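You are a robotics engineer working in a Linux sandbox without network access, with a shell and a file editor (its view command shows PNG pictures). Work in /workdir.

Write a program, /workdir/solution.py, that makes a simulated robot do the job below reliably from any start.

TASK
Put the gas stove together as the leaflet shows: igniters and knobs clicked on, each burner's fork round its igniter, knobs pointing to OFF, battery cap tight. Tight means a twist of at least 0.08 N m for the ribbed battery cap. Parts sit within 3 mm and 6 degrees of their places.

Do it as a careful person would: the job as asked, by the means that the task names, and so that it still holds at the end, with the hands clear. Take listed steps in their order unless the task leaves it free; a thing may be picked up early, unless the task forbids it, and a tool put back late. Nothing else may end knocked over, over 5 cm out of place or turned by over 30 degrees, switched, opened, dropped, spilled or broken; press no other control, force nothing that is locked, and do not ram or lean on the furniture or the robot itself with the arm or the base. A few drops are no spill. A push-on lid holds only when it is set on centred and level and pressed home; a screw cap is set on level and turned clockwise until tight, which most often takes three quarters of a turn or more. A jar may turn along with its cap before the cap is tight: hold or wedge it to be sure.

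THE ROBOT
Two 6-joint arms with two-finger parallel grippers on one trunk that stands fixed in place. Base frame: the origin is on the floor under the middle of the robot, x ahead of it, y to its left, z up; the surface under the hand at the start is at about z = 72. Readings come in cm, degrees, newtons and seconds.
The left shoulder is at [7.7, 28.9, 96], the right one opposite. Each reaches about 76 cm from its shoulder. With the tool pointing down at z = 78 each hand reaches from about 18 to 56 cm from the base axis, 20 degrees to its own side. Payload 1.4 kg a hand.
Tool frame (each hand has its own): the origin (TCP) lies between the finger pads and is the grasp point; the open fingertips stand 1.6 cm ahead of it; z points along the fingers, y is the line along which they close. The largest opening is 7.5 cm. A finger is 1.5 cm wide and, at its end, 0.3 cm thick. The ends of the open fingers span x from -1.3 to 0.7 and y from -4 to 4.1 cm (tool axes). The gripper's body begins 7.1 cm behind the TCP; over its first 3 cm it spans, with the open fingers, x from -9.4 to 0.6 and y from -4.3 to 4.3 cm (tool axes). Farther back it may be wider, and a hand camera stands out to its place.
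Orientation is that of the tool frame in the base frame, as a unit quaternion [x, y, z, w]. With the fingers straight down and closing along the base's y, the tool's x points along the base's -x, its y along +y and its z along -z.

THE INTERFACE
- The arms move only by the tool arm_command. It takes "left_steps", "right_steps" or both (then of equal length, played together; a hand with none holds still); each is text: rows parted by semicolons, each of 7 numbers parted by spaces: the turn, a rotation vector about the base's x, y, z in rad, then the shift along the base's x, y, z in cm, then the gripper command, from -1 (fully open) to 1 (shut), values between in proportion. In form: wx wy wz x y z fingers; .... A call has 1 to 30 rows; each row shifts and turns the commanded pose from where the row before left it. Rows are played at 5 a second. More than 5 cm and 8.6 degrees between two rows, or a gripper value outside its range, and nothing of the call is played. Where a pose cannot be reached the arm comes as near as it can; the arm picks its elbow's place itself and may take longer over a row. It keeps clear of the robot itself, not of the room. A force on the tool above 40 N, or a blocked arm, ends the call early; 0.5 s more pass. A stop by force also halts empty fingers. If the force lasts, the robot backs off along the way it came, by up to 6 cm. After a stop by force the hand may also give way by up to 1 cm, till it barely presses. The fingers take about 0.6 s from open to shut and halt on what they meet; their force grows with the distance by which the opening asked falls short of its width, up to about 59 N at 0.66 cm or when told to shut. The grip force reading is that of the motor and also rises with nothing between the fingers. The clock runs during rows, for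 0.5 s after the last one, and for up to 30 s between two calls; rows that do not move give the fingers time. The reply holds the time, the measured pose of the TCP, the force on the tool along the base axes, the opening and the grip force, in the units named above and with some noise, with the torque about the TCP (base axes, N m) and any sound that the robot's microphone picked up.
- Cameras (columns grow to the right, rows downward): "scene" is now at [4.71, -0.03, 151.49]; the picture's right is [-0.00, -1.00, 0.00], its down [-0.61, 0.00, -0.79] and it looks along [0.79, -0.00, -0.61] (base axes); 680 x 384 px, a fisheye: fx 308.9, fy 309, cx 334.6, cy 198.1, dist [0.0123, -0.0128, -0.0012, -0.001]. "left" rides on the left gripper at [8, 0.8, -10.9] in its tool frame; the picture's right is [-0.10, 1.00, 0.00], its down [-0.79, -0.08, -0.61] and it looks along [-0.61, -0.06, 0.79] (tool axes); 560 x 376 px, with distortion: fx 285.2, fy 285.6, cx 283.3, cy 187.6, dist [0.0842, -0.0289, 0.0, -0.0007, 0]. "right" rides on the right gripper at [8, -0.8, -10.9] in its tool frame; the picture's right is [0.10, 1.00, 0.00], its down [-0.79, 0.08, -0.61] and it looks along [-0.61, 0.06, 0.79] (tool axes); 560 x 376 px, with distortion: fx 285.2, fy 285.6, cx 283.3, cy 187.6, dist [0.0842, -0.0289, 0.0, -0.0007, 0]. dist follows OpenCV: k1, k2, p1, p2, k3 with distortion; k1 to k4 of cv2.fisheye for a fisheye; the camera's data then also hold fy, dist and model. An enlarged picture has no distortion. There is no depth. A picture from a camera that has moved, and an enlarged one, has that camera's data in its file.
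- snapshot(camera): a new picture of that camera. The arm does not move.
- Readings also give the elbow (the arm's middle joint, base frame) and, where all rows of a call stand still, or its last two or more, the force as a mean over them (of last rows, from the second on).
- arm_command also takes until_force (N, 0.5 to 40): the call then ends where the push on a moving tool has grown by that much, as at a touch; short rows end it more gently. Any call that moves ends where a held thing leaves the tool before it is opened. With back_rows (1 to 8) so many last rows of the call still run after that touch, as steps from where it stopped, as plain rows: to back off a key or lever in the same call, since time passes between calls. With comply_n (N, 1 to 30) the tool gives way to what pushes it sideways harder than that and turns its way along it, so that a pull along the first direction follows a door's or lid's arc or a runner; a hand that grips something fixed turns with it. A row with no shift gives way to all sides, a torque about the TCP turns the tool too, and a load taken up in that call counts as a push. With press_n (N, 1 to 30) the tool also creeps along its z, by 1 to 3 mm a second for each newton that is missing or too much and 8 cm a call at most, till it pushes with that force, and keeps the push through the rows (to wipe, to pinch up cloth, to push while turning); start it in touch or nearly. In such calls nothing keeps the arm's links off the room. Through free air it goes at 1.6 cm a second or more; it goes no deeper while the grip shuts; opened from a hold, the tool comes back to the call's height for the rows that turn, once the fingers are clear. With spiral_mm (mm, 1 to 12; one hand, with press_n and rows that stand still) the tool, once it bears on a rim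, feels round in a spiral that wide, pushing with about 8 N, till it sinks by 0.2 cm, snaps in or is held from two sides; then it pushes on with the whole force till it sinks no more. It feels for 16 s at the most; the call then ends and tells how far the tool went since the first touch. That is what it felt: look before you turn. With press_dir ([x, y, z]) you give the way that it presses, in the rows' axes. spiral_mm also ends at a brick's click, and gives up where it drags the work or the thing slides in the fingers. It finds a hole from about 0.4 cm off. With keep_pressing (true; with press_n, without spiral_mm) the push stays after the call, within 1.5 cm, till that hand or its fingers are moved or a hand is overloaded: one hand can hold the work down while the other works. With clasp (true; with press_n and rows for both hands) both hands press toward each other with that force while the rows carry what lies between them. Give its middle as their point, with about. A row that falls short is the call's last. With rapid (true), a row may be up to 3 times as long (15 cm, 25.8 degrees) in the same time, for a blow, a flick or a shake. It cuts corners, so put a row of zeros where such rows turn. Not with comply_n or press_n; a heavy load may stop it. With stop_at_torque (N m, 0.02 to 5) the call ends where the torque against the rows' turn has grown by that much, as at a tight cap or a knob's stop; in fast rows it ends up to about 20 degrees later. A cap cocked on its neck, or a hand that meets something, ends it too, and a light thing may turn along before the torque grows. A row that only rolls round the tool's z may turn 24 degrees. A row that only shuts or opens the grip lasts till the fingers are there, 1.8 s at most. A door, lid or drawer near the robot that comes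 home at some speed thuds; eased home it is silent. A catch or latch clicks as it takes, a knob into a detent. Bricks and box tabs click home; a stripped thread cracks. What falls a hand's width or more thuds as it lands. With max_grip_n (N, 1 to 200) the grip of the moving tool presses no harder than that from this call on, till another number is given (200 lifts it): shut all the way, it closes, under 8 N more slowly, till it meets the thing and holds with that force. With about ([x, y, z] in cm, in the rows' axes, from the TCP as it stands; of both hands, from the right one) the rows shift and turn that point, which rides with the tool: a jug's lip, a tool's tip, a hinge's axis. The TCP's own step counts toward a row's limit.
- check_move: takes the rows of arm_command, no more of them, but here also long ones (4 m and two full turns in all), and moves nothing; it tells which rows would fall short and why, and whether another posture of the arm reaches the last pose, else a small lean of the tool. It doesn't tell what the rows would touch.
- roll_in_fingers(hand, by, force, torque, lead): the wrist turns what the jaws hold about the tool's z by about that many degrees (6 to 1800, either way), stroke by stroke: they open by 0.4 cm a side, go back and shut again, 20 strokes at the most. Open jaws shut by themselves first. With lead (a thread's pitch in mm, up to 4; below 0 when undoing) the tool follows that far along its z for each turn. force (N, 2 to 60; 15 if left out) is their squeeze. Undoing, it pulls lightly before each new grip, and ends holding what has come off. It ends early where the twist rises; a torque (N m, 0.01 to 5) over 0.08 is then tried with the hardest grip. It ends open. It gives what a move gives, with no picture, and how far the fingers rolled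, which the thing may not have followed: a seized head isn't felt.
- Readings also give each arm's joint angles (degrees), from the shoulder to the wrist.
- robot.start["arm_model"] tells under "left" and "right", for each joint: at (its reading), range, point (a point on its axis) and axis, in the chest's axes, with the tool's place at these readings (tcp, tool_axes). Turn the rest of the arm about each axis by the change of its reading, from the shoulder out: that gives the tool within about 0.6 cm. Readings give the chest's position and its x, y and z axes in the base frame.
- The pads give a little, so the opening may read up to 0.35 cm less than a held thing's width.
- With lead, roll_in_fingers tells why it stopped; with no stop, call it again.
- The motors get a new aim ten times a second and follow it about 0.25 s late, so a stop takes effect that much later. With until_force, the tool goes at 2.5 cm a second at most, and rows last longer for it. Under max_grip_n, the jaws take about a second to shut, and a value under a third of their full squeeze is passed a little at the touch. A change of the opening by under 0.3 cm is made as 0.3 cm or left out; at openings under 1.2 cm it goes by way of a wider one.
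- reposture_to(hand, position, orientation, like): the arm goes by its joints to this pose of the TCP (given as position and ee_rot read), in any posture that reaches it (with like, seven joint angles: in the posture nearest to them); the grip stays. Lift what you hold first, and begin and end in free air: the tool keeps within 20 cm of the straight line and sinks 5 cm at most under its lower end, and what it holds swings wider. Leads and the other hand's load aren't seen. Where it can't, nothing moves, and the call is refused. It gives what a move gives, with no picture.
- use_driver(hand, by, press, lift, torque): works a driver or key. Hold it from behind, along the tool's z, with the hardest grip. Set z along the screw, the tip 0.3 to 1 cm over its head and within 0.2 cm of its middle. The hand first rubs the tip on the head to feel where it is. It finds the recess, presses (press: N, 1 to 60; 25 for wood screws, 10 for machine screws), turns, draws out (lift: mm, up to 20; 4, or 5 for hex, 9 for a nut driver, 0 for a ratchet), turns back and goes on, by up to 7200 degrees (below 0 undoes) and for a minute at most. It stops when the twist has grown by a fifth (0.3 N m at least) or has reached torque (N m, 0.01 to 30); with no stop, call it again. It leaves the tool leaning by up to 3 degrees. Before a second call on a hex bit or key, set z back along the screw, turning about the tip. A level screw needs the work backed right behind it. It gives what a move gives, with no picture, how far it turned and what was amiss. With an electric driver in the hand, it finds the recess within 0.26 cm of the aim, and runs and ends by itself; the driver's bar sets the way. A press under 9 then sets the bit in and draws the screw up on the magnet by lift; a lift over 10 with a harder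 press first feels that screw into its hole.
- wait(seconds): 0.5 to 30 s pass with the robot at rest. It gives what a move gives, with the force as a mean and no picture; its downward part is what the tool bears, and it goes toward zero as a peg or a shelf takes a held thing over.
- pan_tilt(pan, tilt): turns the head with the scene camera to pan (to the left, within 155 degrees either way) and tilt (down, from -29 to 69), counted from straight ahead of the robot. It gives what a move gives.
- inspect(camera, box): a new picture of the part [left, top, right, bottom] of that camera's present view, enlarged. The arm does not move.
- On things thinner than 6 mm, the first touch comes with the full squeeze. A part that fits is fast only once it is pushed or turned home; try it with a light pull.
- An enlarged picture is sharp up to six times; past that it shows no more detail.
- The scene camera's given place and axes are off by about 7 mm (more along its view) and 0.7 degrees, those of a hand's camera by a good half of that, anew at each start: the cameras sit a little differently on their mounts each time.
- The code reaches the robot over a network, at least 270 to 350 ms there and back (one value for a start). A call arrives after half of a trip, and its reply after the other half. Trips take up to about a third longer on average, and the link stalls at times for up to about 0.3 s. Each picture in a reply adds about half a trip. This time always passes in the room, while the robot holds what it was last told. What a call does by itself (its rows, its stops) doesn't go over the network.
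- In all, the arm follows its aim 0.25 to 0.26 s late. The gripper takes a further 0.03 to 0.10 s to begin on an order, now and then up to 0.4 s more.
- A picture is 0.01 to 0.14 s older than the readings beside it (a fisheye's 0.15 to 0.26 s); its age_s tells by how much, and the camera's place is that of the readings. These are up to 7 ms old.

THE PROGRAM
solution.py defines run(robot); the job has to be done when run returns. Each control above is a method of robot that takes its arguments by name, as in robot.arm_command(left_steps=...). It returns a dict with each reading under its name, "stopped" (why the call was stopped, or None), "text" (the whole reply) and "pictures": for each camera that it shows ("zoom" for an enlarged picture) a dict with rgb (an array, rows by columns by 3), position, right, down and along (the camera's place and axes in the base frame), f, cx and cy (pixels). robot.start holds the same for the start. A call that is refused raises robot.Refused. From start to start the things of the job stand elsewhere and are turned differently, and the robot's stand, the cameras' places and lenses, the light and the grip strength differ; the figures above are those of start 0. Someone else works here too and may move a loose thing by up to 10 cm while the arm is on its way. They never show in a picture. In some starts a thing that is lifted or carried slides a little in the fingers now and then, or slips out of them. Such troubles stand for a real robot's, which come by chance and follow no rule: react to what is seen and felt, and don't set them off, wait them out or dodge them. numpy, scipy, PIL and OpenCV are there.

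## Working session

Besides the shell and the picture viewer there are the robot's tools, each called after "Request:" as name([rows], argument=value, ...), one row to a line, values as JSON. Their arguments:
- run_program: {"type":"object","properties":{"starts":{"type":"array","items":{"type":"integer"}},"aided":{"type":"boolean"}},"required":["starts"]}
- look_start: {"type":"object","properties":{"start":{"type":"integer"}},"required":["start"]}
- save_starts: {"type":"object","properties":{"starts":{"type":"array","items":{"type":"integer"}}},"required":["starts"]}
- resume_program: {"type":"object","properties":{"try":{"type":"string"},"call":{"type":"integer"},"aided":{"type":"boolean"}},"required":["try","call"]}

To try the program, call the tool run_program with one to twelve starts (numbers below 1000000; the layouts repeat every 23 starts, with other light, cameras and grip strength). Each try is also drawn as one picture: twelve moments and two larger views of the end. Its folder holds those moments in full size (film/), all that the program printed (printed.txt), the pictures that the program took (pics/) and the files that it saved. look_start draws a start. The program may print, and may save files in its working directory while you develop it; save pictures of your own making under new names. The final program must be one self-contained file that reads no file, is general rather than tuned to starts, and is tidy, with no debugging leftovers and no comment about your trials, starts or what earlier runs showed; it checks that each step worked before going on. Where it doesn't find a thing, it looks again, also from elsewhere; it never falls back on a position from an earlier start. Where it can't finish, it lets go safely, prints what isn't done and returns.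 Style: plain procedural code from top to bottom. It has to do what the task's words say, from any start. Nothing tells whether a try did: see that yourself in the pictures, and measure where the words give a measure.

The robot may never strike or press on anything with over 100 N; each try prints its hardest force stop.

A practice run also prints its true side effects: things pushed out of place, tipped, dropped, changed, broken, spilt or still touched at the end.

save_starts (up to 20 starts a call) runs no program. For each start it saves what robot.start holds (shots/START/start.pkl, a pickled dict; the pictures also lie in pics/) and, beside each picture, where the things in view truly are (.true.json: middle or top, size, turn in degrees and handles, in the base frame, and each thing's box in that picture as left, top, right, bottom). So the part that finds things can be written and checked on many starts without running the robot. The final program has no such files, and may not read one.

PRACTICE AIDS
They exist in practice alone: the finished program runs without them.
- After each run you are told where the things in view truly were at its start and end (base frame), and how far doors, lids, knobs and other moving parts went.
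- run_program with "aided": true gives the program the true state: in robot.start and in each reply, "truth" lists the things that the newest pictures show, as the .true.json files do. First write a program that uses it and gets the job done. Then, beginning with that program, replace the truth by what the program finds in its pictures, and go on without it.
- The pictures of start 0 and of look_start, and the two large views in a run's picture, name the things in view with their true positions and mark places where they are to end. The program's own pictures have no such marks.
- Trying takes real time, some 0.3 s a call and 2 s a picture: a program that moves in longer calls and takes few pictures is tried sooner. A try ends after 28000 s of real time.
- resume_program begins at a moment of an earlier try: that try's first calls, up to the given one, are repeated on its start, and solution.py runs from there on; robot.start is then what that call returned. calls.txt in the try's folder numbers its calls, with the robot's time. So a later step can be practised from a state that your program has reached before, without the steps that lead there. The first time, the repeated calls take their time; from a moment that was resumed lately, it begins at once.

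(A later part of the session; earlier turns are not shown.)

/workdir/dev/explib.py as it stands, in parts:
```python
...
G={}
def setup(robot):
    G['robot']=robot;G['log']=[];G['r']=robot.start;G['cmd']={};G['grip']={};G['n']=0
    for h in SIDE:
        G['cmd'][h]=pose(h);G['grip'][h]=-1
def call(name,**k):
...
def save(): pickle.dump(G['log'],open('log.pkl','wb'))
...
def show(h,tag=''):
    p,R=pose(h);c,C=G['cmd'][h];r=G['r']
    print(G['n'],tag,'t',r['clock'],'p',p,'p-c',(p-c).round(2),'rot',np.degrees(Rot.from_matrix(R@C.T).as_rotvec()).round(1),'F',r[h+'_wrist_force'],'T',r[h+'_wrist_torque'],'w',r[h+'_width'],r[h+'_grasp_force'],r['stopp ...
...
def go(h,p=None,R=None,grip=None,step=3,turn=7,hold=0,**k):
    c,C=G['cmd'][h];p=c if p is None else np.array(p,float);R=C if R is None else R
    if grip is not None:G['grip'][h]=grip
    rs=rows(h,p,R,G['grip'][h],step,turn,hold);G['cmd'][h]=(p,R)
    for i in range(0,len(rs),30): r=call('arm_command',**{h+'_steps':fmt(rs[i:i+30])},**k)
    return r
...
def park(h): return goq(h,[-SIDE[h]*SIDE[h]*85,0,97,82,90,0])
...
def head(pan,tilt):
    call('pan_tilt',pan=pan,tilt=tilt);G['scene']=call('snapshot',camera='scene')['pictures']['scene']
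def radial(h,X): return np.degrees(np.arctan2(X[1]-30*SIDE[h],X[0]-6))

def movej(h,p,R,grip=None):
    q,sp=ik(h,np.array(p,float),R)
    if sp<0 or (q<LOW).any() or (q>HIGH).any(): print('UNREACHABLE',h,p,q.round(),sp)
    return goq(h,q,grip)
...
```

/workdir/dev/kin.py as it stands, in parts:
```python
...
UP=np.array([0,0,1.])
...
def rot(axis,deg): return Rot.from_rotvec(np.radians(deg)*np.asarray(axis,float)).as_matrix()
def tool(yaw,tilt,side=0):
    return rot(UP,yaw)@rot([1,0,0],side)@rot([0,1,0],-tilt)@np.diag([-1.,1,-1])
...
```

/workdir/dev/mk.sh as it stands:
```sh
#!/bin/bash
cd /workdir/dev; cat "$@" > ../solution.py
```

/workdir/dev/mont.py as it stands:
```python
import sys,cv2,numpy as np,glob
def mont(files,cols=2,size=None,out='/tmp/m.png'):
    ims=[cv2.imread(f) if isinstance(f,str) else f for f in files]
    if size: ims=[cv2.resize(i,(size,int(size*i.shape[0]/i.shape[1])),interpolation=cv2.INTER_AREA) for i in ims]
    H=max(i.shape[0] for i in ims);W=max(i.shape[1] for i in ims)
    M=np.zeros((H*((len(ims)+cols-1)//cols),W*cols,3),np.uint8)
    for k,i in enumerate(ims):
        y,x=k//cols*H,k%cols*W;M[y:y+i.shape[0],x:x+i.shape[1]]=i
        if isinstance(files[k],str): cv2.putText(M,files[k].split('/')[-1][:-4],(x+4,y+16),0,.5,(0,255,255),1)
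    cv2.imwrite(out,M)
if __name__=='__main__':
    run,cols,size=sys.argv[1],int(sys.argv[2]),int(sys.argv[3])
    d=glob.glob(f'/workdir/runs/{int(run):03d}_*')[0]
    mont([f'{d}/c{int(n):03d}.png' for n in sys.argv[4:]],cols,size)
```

View /tmp/m.png

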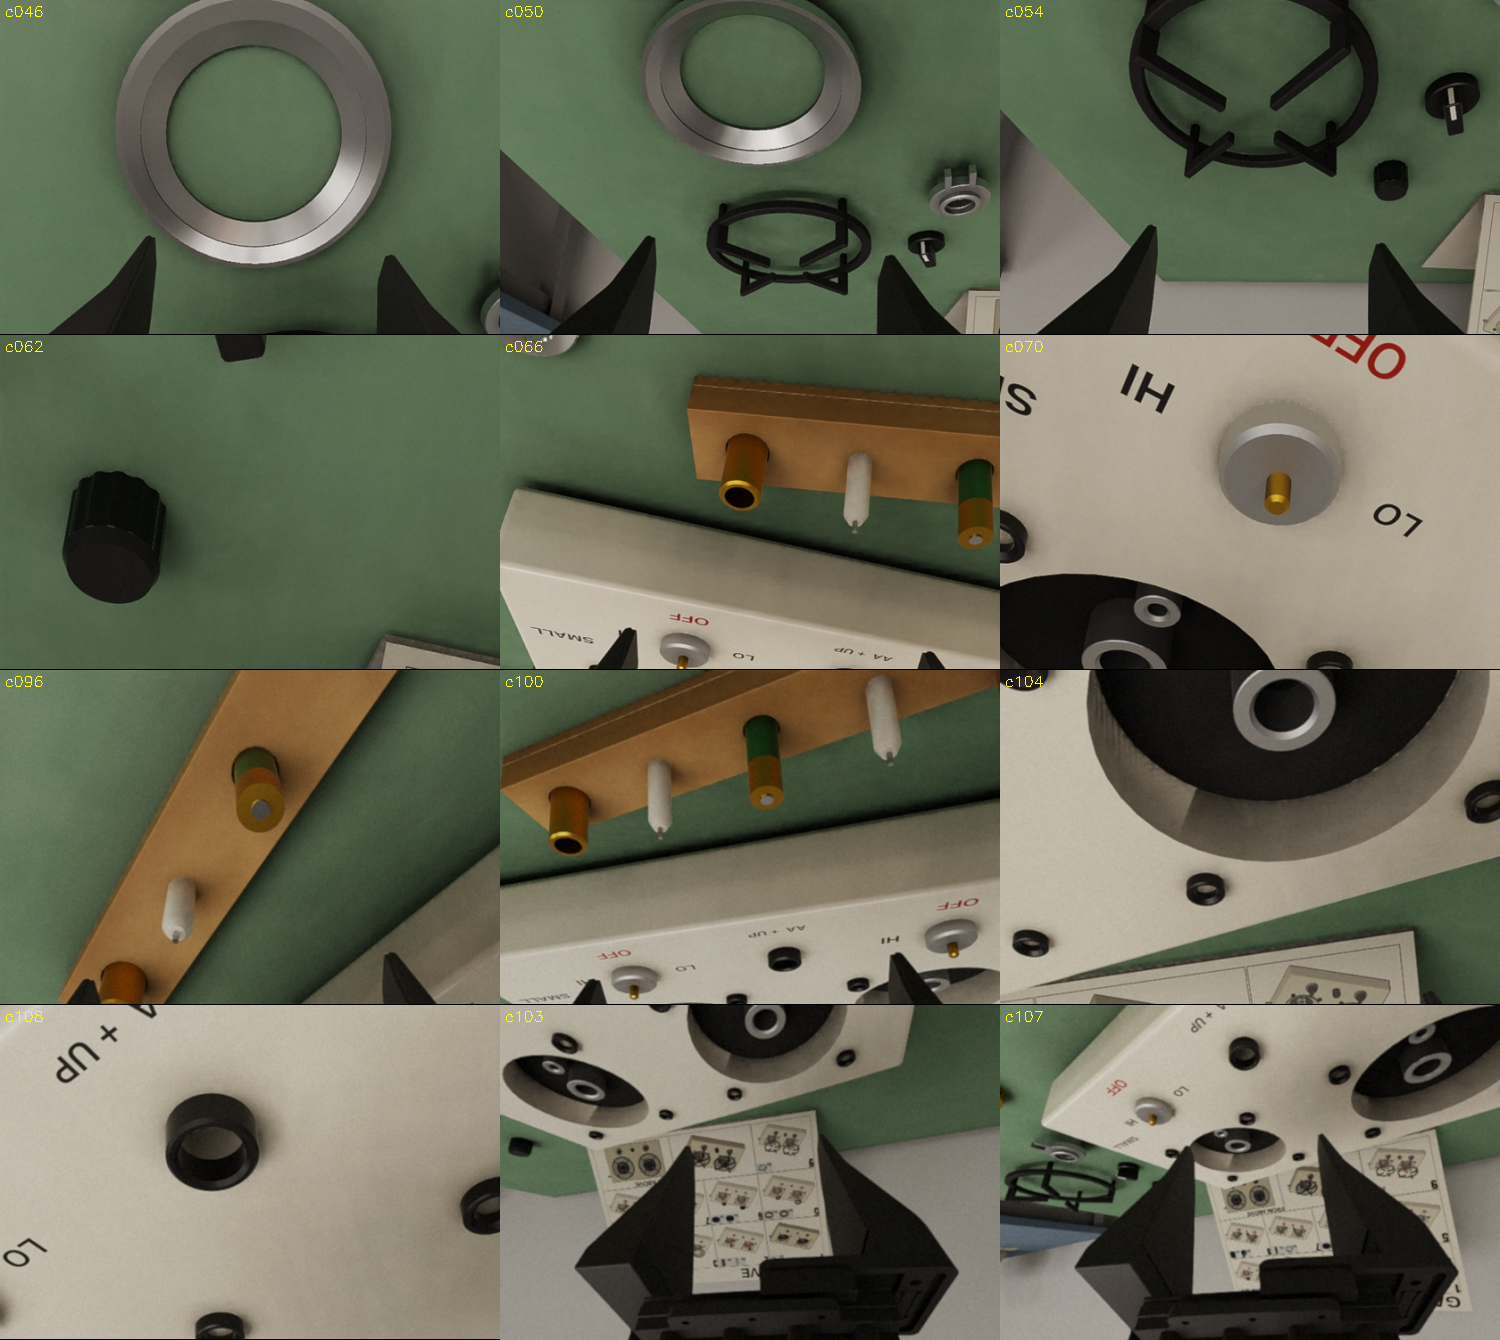

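```bash
cd /workdir; cat > dev/vis0.py <<'E'
import numpy as np,cv2,json,pickle,glob
from scipy.spatial.transform import Rotation as Rot
def mkcam(c):
    M=np.array([c['right'],c['down'],c['along']],float).T;u,_,vt=np.linalg.svd(M)
    return dict(o=np.array(c['position'],float),M=u@vt,f=c['f'],fy=c.get('fy',c['f']),cx=c['cx'],cy=c['cy'],dist=c.get('dist'),model=c.get('model'),rgb=c.get('rgb'))
def loadpic(f):
    c=json.load(open(f[:-4]+'.json'));c['rgb']=cv2.imread(f)[...,::-1].copy();return mkcam(c)
_L={}
def log(run):
    if run not in _L:
        d=glob.glob(f'/workdir/runs/{run:03d}_*')[0];_L[run]=(d,pickle.load(open(d+'/log.pkl','rb')))
    return _L[run]
def loadc(run,n):
    d,L=log(run);c=dict(L[n-1][3]['cam']);c['rgb']=cv2.imread(f'{d}/c{n:03d}.png')[...,::-1].copy();k=mkcam(c);k['state']=L[n-1][3]['state'];k['which']=L[n-1][2]['camera'];return k
def lens(c,v):
    z=np.maximum(v[...,2],1e-3);x,y=v[...,0]/z,v[...,1]/z;r2=x*x+y*y
    if c['model']=='fisheye':
        k=c['dist'];r=np.sqrt(r2)+1e-12;t=np.arctan(r);t2=t*t;s=t*(1+t2*(k[0]+t2*(k[1]+t2*(k[2]+t2*k[3]))))/r;x,y=x*s,y*s
    elif c['model']=='radial':
        k=c['dist'];r2=np.minimum(r2,2.2);s=1+r2*(k[0]+r2*(k[1]+r2*k[4]))
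        x,y=x*s+2*k[2]*x*y+k[3]*(r2+2*x*x),y*s+k[2]*(r2+2*y*y)+2*k[3]*x*y
    return np.stack([c['f']*x+c['cx'],c['fy']*y+c['cy']],-1)
def project(c,X): return lens(c,(np.asarray(X,float)-c['o'])@c['M'])
def ray(c,uv):
    uv=np.asarray(uv,float);t=np.stack([(uv[...,0]-c['cx'])/c['f'],(uv[...,1]-c['cy'])/c['fy']],-1);v=t.copy()
    if c['model']=='fisheye':
        r=np.linalg.norm(t,axis=-1,keepdims=True)+1e-12;a=r.copy();k=c['dist']
        for _ in range(6): a2=a*a;a=r/(1+a2*(k[0]+a2*(k[1]+a2*(k[2]+a2*k[3]))))
        v=t/r*np.tan(np.minimum(a,1.5))
    elif c['model']=='radial':
        for _ in range(8):
            v=v+(uv-lens(c,np.concatenate([v,np.ones_like(v[...,:1])],-1)))/[c['f'],c['fy']]*.9
    d=np.concatenate([v,np.ones_like(v[...,:1])],-1)@c['M'].T
    return d/np.linalg.norm(d,axis=-1,keepdims=True)
def onplane(c,uv,z):
    d=ray(c,uv);return c['o']+d*((z-c['o'][2])/d[...,2:3])
E
cat > /tmp/t.py <<'E'
import sys;sys.path.insert(0,'/workdir/dev')
from vis0 import *;from kin import *
c=loadpic('/workdir/runs/003_start0/pics/009_zoom.png')
Rs=rot(UP,-85);o=np.array([61.2,4.7,0])
def S(uv,z): return ((onplane(c,uv,z)-o)@Rs).round(2)
for z in (77,77.5,78):
  print(z,'corners',[S(p,z)[:2].tolist() for p in ((96,175),(509,150),(563,369),(62,403))])
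print('bottom',[S(p,72)[:2].tolist() for p in ((74,440),(555,402))])
print('tubes top',[onplane(c,p,76.6).round(2).tolist() for p in ((174,536),(432,470))],'batt',onplane(c,(305,496),77.6).round(2),'bezels',onplane(c,(67,581),72.8).round(2),onplane(c,(555,523),72.8).round(2))
print('feet',[S(p,78)[:2].tolist() for p in ((141,195),(259,187),(132,289),(260,280),(351,182),(466,174),(360,273),(484,265))])
print('well',[S(p,77.5)[:2].tolist() for p in ((133,243),(264,230),(201,181),(197,293),(351,227),(481,218))])
print('boss',[S(p,78.5)[:2].tolist() for p in ((193,343),(431,325),(176,343),(211,343))],'stem',[S(p,79.9)[:2].tolist() for p in ((191,337),(432,319))],'batt',S((313,334),78.5))
for z in (75,76,77):print(z,'sock',[S(p,z)[:2].tolist() for p in ((201,246),(200,282),(415,232),(419,262),(183,246),(218,246))])
c=loadc(5,7);st=c['state'];p=np.array(st['right_position']);R=Rot.from_quat(st['right_ee_rot']).as_matrix()
def plane(c,uv,p,R,ax,val):
    d=ray(c,np.array(uv)*680/450)@R;o=(c['o']-p)@R;return (o+d*(val-o[ax])/d[ax]).round(2).tolist()
print('view',(p-c['o'])@R)
side=np.sign(((c['o']-p)@R)[1])
print('finger',[plane(c,uv,p,R,1,side*4) for uv in ((106,199),(112,181),(200,140),(240,110),(272,61),(242,241),(180,222))])
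print('cam',[plane(c,uv,p,R,1,-.8) for uv in ((256,380),(288,362),(305,393),(275,411),(335,236))])
c=loadc(5,10);st=c['state'];p=np.array(st['right_position']);R=Rot.from_quat(st['right_ee_rot']).as_matrix()
print('view',(p-c['o'])@R)
print('finger',[plane(c,(u-450,v),p,R,0,x) for u,v,x in ((582,139,0),(548,255,0),(600,135,0),(700,112,-5),(690,165,-5),(640,332,-5),(662,342,-5))])
E
python3 /tmp/t.py
```

```text
77 corners [[-22.23, 14.94], [19.57, 14.89], [19.44, -11.35], [-22.19, -11.01]]
77.5 corners [[-22.08, 14.45], [19.44, 14.39], [19.31, -11.66], [-22.04, -11.32]]
78 corners [[-21.93, 13.96], [19.3, 13.9], [19.18, -11.98], [-21.89, -11.64]]
bottom [[-22.19, -11.56], [19.37, -11.48]]
tubes top [[37.31, 15.15, 76.6], [42.63, -4.3, 76.6]] batt [39.97  5.46 77.6 ] bezels [35.5  23.56 72.8 ] [ 40.1  -14.09  72.8 ]
feet [[-17.3, 10.87], [-5.91, 10.95], [-17.21, -0.52], [-5.87, -0.49], [3.08, 10.84], [14.47, 10.95], [3.12, -0.47], [14.4, -0.52]]
well [[-17.69, 5.27], [-5.5, 5.81], [-11.65, 12.73], [-11.52, -1.07], [2.7, 5.48], [15.14, 5.54]]
boss [[-11.5, -7.09], [8.73, -6.99], [-12.92, -6.96], [-9.98, -7.22]] stem [[-11.47, -7.45], [8.71, -7.37]] batt [-1.37 -7.05 78.5 ]
75 sock [[-11.73, 6.48], [-11.67, 2.11], [8.97, 6.46], [8.93, 2.72], [-13.46, 6.62], [-10.11, 6.33]]
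76 sock [[-11.58, 5.63], [-11.52, 1.33], [8.85, 5.61], [8.81, 1.92], [-13.28, 5.78], [-9.98, 5.49]]
77 sock [[-11.43, 4.78], [-11.37, 0.54], [8.73, 4.76], [8.69, 1.13], [-13.11, 4.93], [-9.84, 4.65]]
view [  0.22608782 -53.63353051   4.50806933]
finger [[0.38, 4.0, 2.19], [-0.73, 4.0, 2.2], [-4.5, 4.0, -1.87], [-6.74, 4.0, -3.43], [-9.79, 4.0, -4.18], [0.22, 4.0, -6.05], [0.3, 4.0, -2.36]]
cam [[8.3, -0.8, -9.99], [6.52, -0.8, -11.41], [8.01, -0.8, -13.04], [9.75, -0.8, -11.75], [-1.8, -0.8, -11.32]]
view [53.71257447 -0.6379452   3.62515789]
finger [[0.0, -3.71, 2.28], [0.0, 3.95, 2.0], [0.0, -4.27, 1.27], [-5.0, -6.59, -4.06], [-5.0, -3.67, -4.51], [-5.0, 6.17, -4.97], [-5.0, 6.31, -6.32]]
```

```bash
cd /workdir; cat > dev/e3.py <<'E'
def truth(name):
    return [(t['centre'],t['yaw'],t['tilt']) for t in G['r'].get('truth',G['r'].get('things',[])) if name in t['name']]
def run(robot):
    setup(robot)
    park('right')
    h='left';X=np.array([52.46,15.1,78.])
    R=tool(radial(h,X),15)
    movej(h,X+[0,0,8],R,-0.3);show(h)
    go(h,X+[0.5,0,3],R,hold=2);show(h);call('snapshot',camera=h)
    go(h,X+[0.5,0,-1.5],R,step=.3,until_force=6);show(h,'touch')
    call('wait',seconds=.5);show(h)
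    call('arm_command',left_steps='0 0 0 0 0 0 -0.3;0 0 0 0 0 0 -0.3');show(h,'zero')
    call('arm_command',left_steps='0 0 0 0 0 0.3 -0.3;0 0 0 0 0 0 -0.3');show(h,'up')
    call('arm_command',left_steps='0 0 0 0 0 0 1');show(h,'shut')
    call('snapshot',camera=h)
    for i in range(6):
        call('arm_command',left_steps=';'.join(['0 0 0 -0.25 0 0 1']*4));show(h,'pull')
    call('snapshot',camera=h)
    call('arm_command',left_steps='0 0 0 0 0 0 -0.3');show(h,'open')
    call('arm_command',left_steps=';'.join(['0 0 0 0 0 2 -0.3']*4));show(h,'up')
    head(0,50)
    save()
E
dev/mk.sh kin.py explib.py e3.py
```

```text
(no output)
```

Request:
run_program(starts=[0])

```text
start 0: the program ran to its end; ended at 34 s after 21 calls; force stops 0; side effects: none; picture: runs/006_start0/film.png
truly, at the start (base frame, cm): cream gas stove middle [61.2, 4.7, 75.9], turned -85.0 degrees; brass mixer tube middle [36.6, 14.8, 74.6], turned -75.0 degrees; drip ring middle [41.0, 45.6, 72.9], turned -88.0 degrees; large burner head middle [58.4, 33.6, 73.4], turned -64.0 degrees; large flame ring middle [49.2, 33.0, 72.6], turned -89.0 degrees; large burner cap middle [37.1, 31.5, 72.7], turned -92.0 degrees; black pan support middle [62.6, 52.5, 74.4], turned -97.0 degrees; chrome knob bezel middle [34.8, 23.2, 72.4], turned -78.0 degrees; brass mixer tube middle [41.9, -4.5, 74.6], turned -75.0 degrees; drip ring middle [44.8, -42.6, 72.9], turned -107.0 degrees; small burner head middle [56.9, -28.3, 73.4], turned -82.0 degrees; small flame ring middle [46.8, -23.9, 72.6], turned -99.0 degrees; small burner cap middle [36.7, -22.2, 72.7], turned -84.0 degrees; black pan support middle [64.9, -43.3, 74.4], turned -92.0 degrees; chrome knob bezel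 middle [39.3, -14.3, 72.4], turned -102.0 degrees; green igniter battery middle [39.3, 5.1, 75.1], turned -75.0 degrees
truly, at the end (base frame, cm): cream gas stove middle [61.2, 4.7, 75.9], turned -85.0 degrees; brass mixer tube middle [36.6, 14.8, 74.6], turned -75.0 degrees; drip ring middle [41.0, 45.6, 72.9], turned -88.0 degrees; large burner head middle [58.4, 33.6, 73.4], turned -64.0 degrees; large flame ring middle [49.2, 33.0, 72.6], turned -89.0 degrees; large burner cap middle [37.1, 31.5, 72.7], turned -92.0 degrees; black pan support middle [62.6, 52.5, 74.4], turned -97.0 degrees; chrome knob bezel middle [34.8, 23.2, 72.4], turned -78.0 degrees; brass mixer tube middle [41.9, -4.5, 74.6], turned -75.0 degrees; drip ring middle [44.8, -42.6, 72.9], turned -107.0 degrees; small burner head middle [56.9, -28.3, 73.4], turned -82.0 degrees; small flame ring middle [46.8, -23.9, 72.6], turned -99.0 degrees; small burner cap middle [36.7, -22.2, 72.7], turned -84.0 degrees; black pan support middle [64.9, -43.3, 74.4], turned -92.0 degrees; chrome knob bezel middle [39.3, -14.3, 72.4], turned -102.0 degrees; green igniter battery middle [39.3, 5.1, 75.1], turned -75.0 degrees
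2  t 6.1 p [51.41 14.84 86.33] p-c [-1.05 -0.26  0.33] rot [-0.4  1.5  1.6] F [-7.4, 3.1, -1.2] T [-0.08, 0.11, 0.07] w 4.9 0.1  
3  t 7.8 p [52.95 14.48 82.16] p-c [-0.01 -0.62  1.16] rot [-0.6 -0.4  0.2] F [0.7, 0.2, 1.2] T [-0.07, 0.09, 0.02] w 4.9 0.0  
5 touch t 12.2 p [53.16 14.34 79.79] p-c [ 0.2  -0.76  3.29] rot [-0.9 -1.   0. ] F [-0.5, -0.4, 2.5] T [0.07, -0.08, 0.01] w 4.9 0.1 stopped in row 15 (left hand): the force on the tool changed by as much as was asked; the commanded pose now lies on the row's line, as far along as the tool got stopped in row 15 (left hand): the force on the tool changed by as much as was asked; the commanded pose now lies on the row's line, as far along as the tool got
6  t 13.5 p [53.16 14.34 79.8 ] p-c [ 0.2  -0.76  3.3 ] rot [-0.9 -1.   0. ] F [-0.9, -0.4, 0.8] T [0.05, -0.04, 0.02] w 4.9 0.0  
7 zero t 14.8 p [53.16 14.34 79.8 ] p-c [ 0.2  -0.76  3.3 ] rot [-0.9 -1.   0. ] F [0.1, -0.2, -0.1] T [0.0, 0.0, 0.02] w 4.9 0.0  
8 up t 16.0 p [53.16 14.34 79.81] p-c [ 0.2  -0.76  3.31] rot [-0.9 -1.   0. ] F [-1.1, 0.8, -0.8] T [-0.02, -0.04, 0.01] w 4.9 0.1  
9 shut t 17.4 p [53.7  14.51 79.9 ] p-c [ 0.74 -0.59  3.4 ] rot [-0.5 -2.4  0.1] F [-2.9, 0.9, -0.5] T [0.04, -0.06, -0.01] w 0.0 45.3  
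11 pull t 19.5 p [53.71 14.46 79.78] p-c [ 0.75 -0.64  3.28] rot [-0.9 -3.5  0.1] F [9.3, -2.2, 0.2] T [0.02, 0.02, -0.05] w 0.0 44.9  
12 pull t 21.1 p [53.6  14.44 79.8 ] p-c [ 0.64 -0.66  3.3 ] rot [-1.5 -5.4  0.1] F [10.4, -2.7, -0.9] T [0.05, -0.01, -0.03] w 0.0 45.2  
13 pull t 22.8 p [53.35 14.4  79.97] p-c [ 0.39 -0.7   3.47] rot [-1.9 -6.9  0.1] F [11.7, -1.9, -1.3] T [-0.02, -0.02, -0.11] w 0.0 44.7  
14 pull t 24.5 p [53.24 14.4  79.95] p-c [ 0.28 -0.7   3.45] rot [-2.1 -8.7  0.3] F [13.7, -1.7, -3.4] T [-0.03, -0.06, -0.08] w 0.0 45.1  
15 pull t 26.2 p [51.09 14.19 80.55] p-c [-1.87 -0.91  4.05] rot [-1.8 -6.7  0.2] F [7.8, -1.9, -0.3] T [0.11, 0.14, -0.05] w 0.0 44.4  
16 pull t 27.8 p [48.7  14.7  79.77] p-c [-4.26 -0.4   3.27] rot [-0.6 -3.3  0.2] F [6.2, -2.3, 0.1] T [0.01, -0.02, -0.07] w 0.0 44.4  
18 open t 29.7 p [47.96 14.81 79.74] p-c [-5.   -0.29  3.24] rot [-0.  -2.  -0.1] F [5.6, -0.6, -0.1] T [0.07, -0.01, -0.03] w 4.86 0.1  
19 up t 31.4 p [47.45 15.   86.38] p-c [-5.51 -0.1   9.88] rot [ 0.3 -0.9 -0.2] F [0.2, -0.1, -1.8] T [0.07, -0.08, -0.03] w 4.86 0.1
```

```bash
cd /workdir; python3 dev/mont.py 6 3 500 4 10 17
```

```text
(no output)
```

View /tmp/m.png

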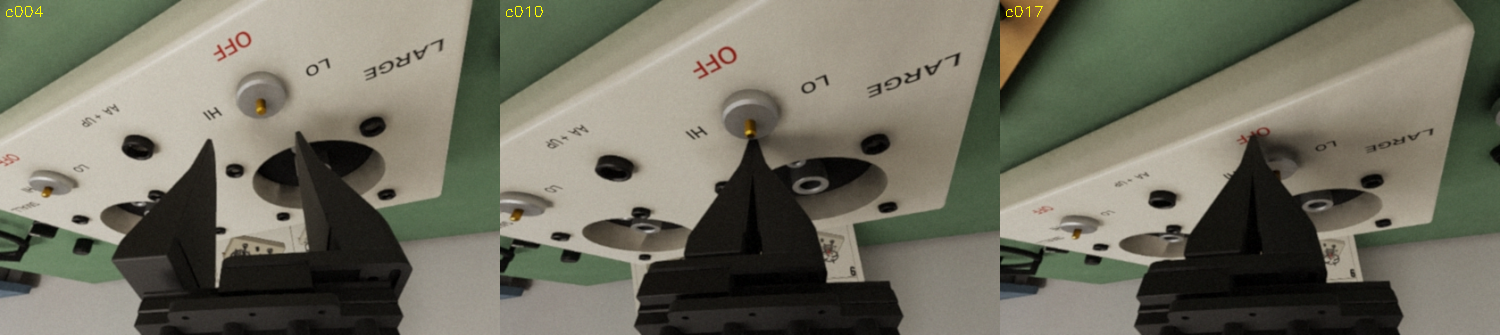

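```bash
cd /workdir; cat > dev/ba.py <<'E'
from vis0 import *
from kin import *
from scipy.optimize import least_squares
from scipy.ndimage import map_coordinates
def circ(c,r,n=48,a0=0,a1=360):
    a=np.radians(np.linspace(a0,a1,n,endpoint=(a1-a0<360)));u=np.stack([np.cos(a),np.sin(a),0*a],-1)
    return np.array(c,float)+r*u,np.stack([-u[:,1],u[:,0],0*a],-1)
def seg(a,b,n=20):
    a,b=np.array(a,float),np.array(b,float);t=(np.arange(n)+.5)/n
    return a+t[:,None]*(b-a),np.tile((b-a)/np.linalg.norm(b-a),(n,1))
def limbs(c,r,z0,z1,eye,n=8):
    d=eye[:2]-np.array(c[:2]);a=np.arctan2(d[1],d[0]);b=np.arccos(min(r/np.linalg.norm(d),1));o=[]
    for s in (1,-1):
        p=np.array(c[:2])+r*np.array([np.cos(a+s*b),np.sin(a+s*b)]);o.append(seg([*p,z0],[*p,z1],n))
    return np.vstack([o[0][0],o[1][0]]),np.vstack([o[0][1],o[1][1]])
def arc(c,r,eye,near,n=24,half=70):
    d=eye[:2]-np.array(c[:2]);a=np.degrees(np.arctan2(d[1],d[0]))+(0 if near else 180)
    return circ(c,r,n,a-half,a+half)
def prep(c,s=.8):
    if 'g' not in c: c['g']=cv2.GaussianBlur(c['rgb'].astype(np.float32),(0,0),s)
    return c['g']
def search(c,uv,nv,rng,thr=2.):
    g=prep(c);t=np.arange(-rng-1,rng+1.01,.5);P=(uv[:,None]+t[None,:,None]*nv[:,None]).astype(np.float32)
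    S=cv2.remap(g,P[...,0],P[...,1],cv2.INTER_CUBIC,borderMode=cv2.BORDER_REPLICATE)
    D=np.linalg.norm(S[:,2:]-S[:,:-2],axis=-1);t=t[1:-1]
    pk=(D[:,1:-1]>=D[:,2:])&(D[:,1:-1]>D[:,:-2]);sc=np.where(pk,D[:,1:-1]*np.exp(-.5*(t[1:-1]/(rng*.6))**2),0)
    i=sc.argmax(1)+1;k=np.arange(len(uv));a,b,cc=D[k,i-1],D[k,i],D[k,i+1]
    off=t[i]+.25*(a-cc)/np.minimum(a-2*b+cc,-1e-6)
    H,W=g.shape[:2];ok=(sc.max(1)>thr)&(uv>3).all(1)&(uv[:,0]<W-4)&(uv[:,1]<H-4)
    return off,ok,b
def inv(T): return np.linalg.inv(T)
def mk(R,p): T=np.eye(4);T[:3,:3]=R;T[:3,3]=p;return T
def camT(c): return mk(c['M'],c['o'])
def dT(x,c=np.zeros(3)):
    R=Rot.from_rotvec(x[:3]).as_matrix();return mk(R,x[3:]+c-R@c)
def pr(c,T,P): return lens(c,P@T[:3,:3].T+T[:3,3])
def bundle(model,par,free,views,rngs=(8,5,3,2,2),prior={},fixpose=(),verbose=True):
    """views: list of [cam, T (object in camera)]"""
    for rng in rngs:
        obs=[]
        for c,T in views:
            eye=inv(T)[:3,3];cur=model(par,eye,c);P=np.vstack([a[1][0] for a in cur]);D=np.vstack([a[1][1] for a in cur])
            vis=np.concatenate([np.broadcast_to(a[2] if len(a)>2 else True,len(a[1][0])) for a in cur])
            uv=pr(c,T,P);tg=pr(c,T,P+.01*D)-uv;tg/=np.linalg.norm(tg,axis=1,keepdims=True)+1e-12;nv=np.stack([-tg[:,1],tg[:,0]],1)
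            off,ok,_=search(c,uv,nv,rng);ok&=vis&((P@T[2,:3]+T[2,3])>3)
            if 'mask' in c:
                i=np.clip(uv.round().astype(int),0,[c['mask'].shape[1]-1,c['mask'].shape[0]-1]);ok&=c['mask'][i[:,1],i[:,0]]==0
            obs.append((uv+off[:,None]*nv,nv,ok,eye,np.concatenate([[a[0]]*len(a[1][0]) for a in cur])))
        nf=len(free)
        def res1(k,pp,x):
            c,T=views[k];q,nv,ok,eye,_=obs[k];P=np.vstack([a[1][0] for a in model(pp,eye,c)])
            return ((pr(c,T@dT(x),P[ok])-q[ok])*nv[ok]).sum(1)
        x=np.zeros(nf+6*len(views));x[:nf]=[par[k] for k in free]
        for it in range(4):
            pp={**par,**dict(zip(free,x))};Js=[];rs=[]
            for k in range(len(views)):
                xs=x[nf+6*k:nf+6*k+6];r=res1(k,pp,xs);J=np.zeros((len(r),len(x)))
                for j,f in enumerate(free): J[:,j]=(res1(k,{**pp,f:pp[f]+1e-4},xs)-r)/1e-4
                for j in range(6):
                    if k not in fixpose: J[:,nf+6*k+j]=(res1(k,pp,xs+1e-5*np.eye(6)[j])-r)/1e-5
                Js.append(J);rs.append(r)
            J=np.vstack(Js);r=np.concatenate(rs);w=1/(1+(r/(rng*.25))**2)
            A=J.T@(J*w[:,None])+1e-3*np.eye(len(x));b=J.T@(w*r)
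            for j,f in enumerate(free):
                m,s=prior.get(f,(par[f],.3));A[j,j]+=1/s**2;b[j]+=(x[j]-m)/s**2
            x-=np.linalg.solve(A,b)
        par.update(zip(free,x));sd=np.sqrt(np.diag(np.linalg.inv(A)))*.3
        for k in range(len(views)): views[k][1]=views[k][1]@dT(x[nf+6*k:nf+6*k+6])
    if verbose:
        print('rms',[(len(a),round(float(np.median(np.abs(a))*1.48),2)) for a in rs])
        print({f:'%.3f(%.3f)'%(par[f],sd[j]) for j,f in enumerate(free)})
    return obs,rs
def draw(model,par,c,T,k=2):
    im=cv2.resize(c['rgb'][...,::-1],None,fx=k,fy=k,interpolation=cv2.INTER_CUBIC)
    for a in model(par,inv(T)[:3,3],c):
        P=a[1][0];v=np.broadcast_to(a[2] if len(a)>2 else True,len(P))&((P@T[2,:3]+T[2,3])>3)
        for u in pr(c,T,P[v]):
            if np.abs(u).max()<5000: cv2.circle(im,tuple(((u+.5)*k-.5).round().astype(int).tolist()),1,(255,0,255),-1)
    return im
def fingermask(c,margin=.6):
    if c.get('which','scene')=='scene':return
    h=c['which'];st=c['state'];w=st[h+'_width']/2;p=np.array(st[h+'_position']);R=Rot.from_quat(st[h+'_ee_rot']).as_matrix();m=np.zeros(c['rgb'].shape[:2],np.uint8);g=margin
    hulls=[[[x,s*(w+y),z] for x,y,z in ((.3+g,-g,1.8+g),(.3+g,.3+g,1.8+g),(-1-g,-g,1.8+g),(-1-g,.3+g,1.8+g),(.5+g,-g,-6),(.5+g,2.6+g,-5),(-10,-g,-4),(-10,2.8+g,-4),(-4,-g,-1.5),(-4,2.4+g,-2))] for s in (1,-1)]
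    hulls.append([[x,y,z] for x in (-10,.6) for y in (-6,6) for z in (-5.3,-8)])
    for H in hulls:
        H=np.array(H)@R.T+p;E=np.concatenate([H[i]+np.linspace(0,1,6)[:,None]*(H[j]-H[i]) for i in range(len(H)) for j in range(i)])
        cv2.fillConvexPoly(m,cv2.convexHull(np.clip(project(c,E),-5000,5000).astype(np.int32)),1)
    c['mask']=m
def grab(model,par,c,T,rngs=(30,20,12,8,5,3)):
    v=[[c,T]];bundle(model,par,[],v,rngs,verbose=False);return v[0]
def pnp(c,X,uv):
    d=ray(c,np.array(uv,float))@c['M'];ok,r,t=cv2.solvePnP(np.array(X,float),d[:,:2]/d[:,2:],np.eye(3),None,flags=cv2.SOLVEPNP_SQPNP)
    return mk(cv2.Rodrigues(r)[0],t.ravel())
E
cat > dev/stove_ba.py <<'E'
from ba import *
par=dict(H=6.,W=20.5,D=13.,bu=10.,bv=4.0,rw=6.05,fo=5.6,fr=.8,fi=.45,fh=.5,mz=4.6,mr=1.6,mi=.95,iz=4.6,iL=4.0,iS=3.4,ir=.75,ii=.3,ku=10.,kv=-8.,kr=1.5,kh=.7,sr=.3,br=1.05,bi=.75,bh=1.,fz=2.)
def model(p,eye,c=None):
    o=[];H=p['H']
    def well(P,cx):
        t=(H-P[:,2])/(eye[2]-P[:,2]);Q=P+t[:,None]*(eye-P);return np.hypot(Q[:,0]-cx,Q[:,1]-p['bv'])<p['rw']-.15
    for s in (-1,1):
        cx=s*p['bu'];o.append(('well',circ([cx,p['bv'],H],p['rw'],72)))
        a=arc([cx,p['bv'],p['fz']],p['rw'],eye,False,half=50);o.append(('floor',a,well(a[0],cx)))
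        for a in (-1,1):
            for b in (-1,1):
                f=[cx+a*p['fo'],p['bv']+b*p['fo']]
                o.append(('foot',arc([*f,H],p['fr'],eye,True,8,55)));o.append(('foott',arc([*f,H+p['fh']],p['fr'],eye,False,8,55)));o.append(('footl',limbs(f,p['fr'],H+.15,H+p['fh']-.15,eye,2)))
        a=circ([cx,p['bv'],p['mz']],p['mr'],32);o.append(('mo',a,well(a[0],cx)))
        a=circ([cx,p['bv'],p['mz']-.15],p['mi'],24);o.append(('mi',a,well(a[0],cx)))
        iv=p['bv']-p['iL' if s<0 else 'iS']
        a=circ([cx,iv,p['iz']],p['ir'],20);o.append(('io',a,well(a[0],cx)))
        a=circ([cx,iv,p['iz']-.1],p['ii'],12);o.append(('ii',a,well(a[0],cx)))
        k=[s*p['ku'],p['kv']]
        o.append(('boss',arc([*k,H+p['kh']],p['kr'],eye,False,16,70)))
        o.append(('stem',limbs(k,p['sr'],H+1.,H+1.6,eye,4)))
        if s*eye[0]<p['W']:o.append(('side',seg([s*p['W'],-12,H-.1],[s*p['W'],12,H-.1],24)))
    o.append(('back',seg([-19,p['D'],H-.1],[19,p['D'],H-.1],30)))
    k=[0,p['kv']]
    o.append(('bat',arc([*k,H],p['br'],eye,True,12,60)));o.append(('batt',arc([*k,H+p['bh']],p['br'],eye,False,12,60)));o.append(('batl',limbs(k,p['br'],H+.2,H+p['bh']-.2,eye,4)))
    return o
if __name__=='__main__':
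    from mont import mont
    Rs=rot(UP,-85);S=mk(Rs,np.array([61.2,4.7,72])+Rs@[-1.15,0,0])
    views=[]
    for f in ('003_start0/pics/009_zoom','004_start0/pics/006_zoom','004_start0/pics/007_zoom'):
        c=loadpic('/workdir/runs/'+f+'.png');views.append(grab(model,par,c,inv(camT(c))@mk(np.eye(3),[.7,.3,0])@S,(12,8,5,3)))
    bundle(model,par,['W','bv','rw','fo','fr','mr','mi','ir','iL','iS','kv','kr','br','fz','mz','iz','bu','ku'],views,(5,4,3,2))
    for run,n in ((6,4),(6,10),(6,17),(5,69),(5,103),(5,107),(5,99),(5,65)):
        c=loadc(run,n);fingermask(c);T0=inv(camT(c))@S;v=grab(model,par,c,T0);views.append(v)
        E=S@inv(v[1])@inv(camT(c));h=c['which'];p=np.array(c['state'][h+'_position'])
        print(run,n,h,'rot',np.degrees(Rot.from_matrix(E[:3,:3]).as_rotvec()).round(1),'tcp',(E[:3,:3]@p+E[:3,3]-p).round(2))
    mont([draw(model,par,c,T,1) for c,T in views[2:]],3)
    pickle.dump((par,[v[1] for v in views]),open('/tmp/ba.pkl','wb'))
E
cd dev; time python3 stove_ba.py
```

```text
rms [(667, 0.14), (658, 0.17), (336, 0.35)]
{'W': '20.703(0.048)', 'bv': '3.578(0.021)', 'rw': '6.068(0.014)', 'fo': '5.635(0.013)', 'fr': '0.793(0.002)', 'mr': '1.629(0.004)', 'mi': '0.978(0.003)', 'ir': '0.814(0.003)', 'iL': '3.804(0.017)', 'iS': '3.207(0.018)', 'kv': '-8.492(0.049)', 'kr': '1.556(0.005)', 'br': '0.994(0.004)', 'fz': '2.475(0.012)', 'mz': '4.949(0.004)', 'iz': '4.533(0.019)', 'bu': '10.154(0.023)', 'ku': '10.136(0.024)'}
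6 4 left rot [-0.6 -1.8  0.4] tcp [-0.8   0.11  0.62]
6 10 left rot [-0.5 -1.9  0.7] tcp [-0.71  0.41  0.55]
6 17 left rot [-0.5 -2.   0.6] tcp [-0.79  0.47  0.53]
5 69 right rot [-9.5  2.2 -3.1] tcp [-1.24  1.61  1.44]
5 103 left rot [-0.6 -1.9  0.5] tcp [-0.72  0.43  0.69]
5 107 left rot [-0.6 -1.6  0.6] tcp [-0.87  0.23  0.48]
5 99 left rot [-0.9 -1.9  0.4] tcp [-1.43 -0.15  0.36]
5 65 right rot [-8.5  7.7 -6.2] tcp [1.81 3.63 2.4 ]
real	0m4.379s
user	0m5.780s
sys	0m0.140s
```

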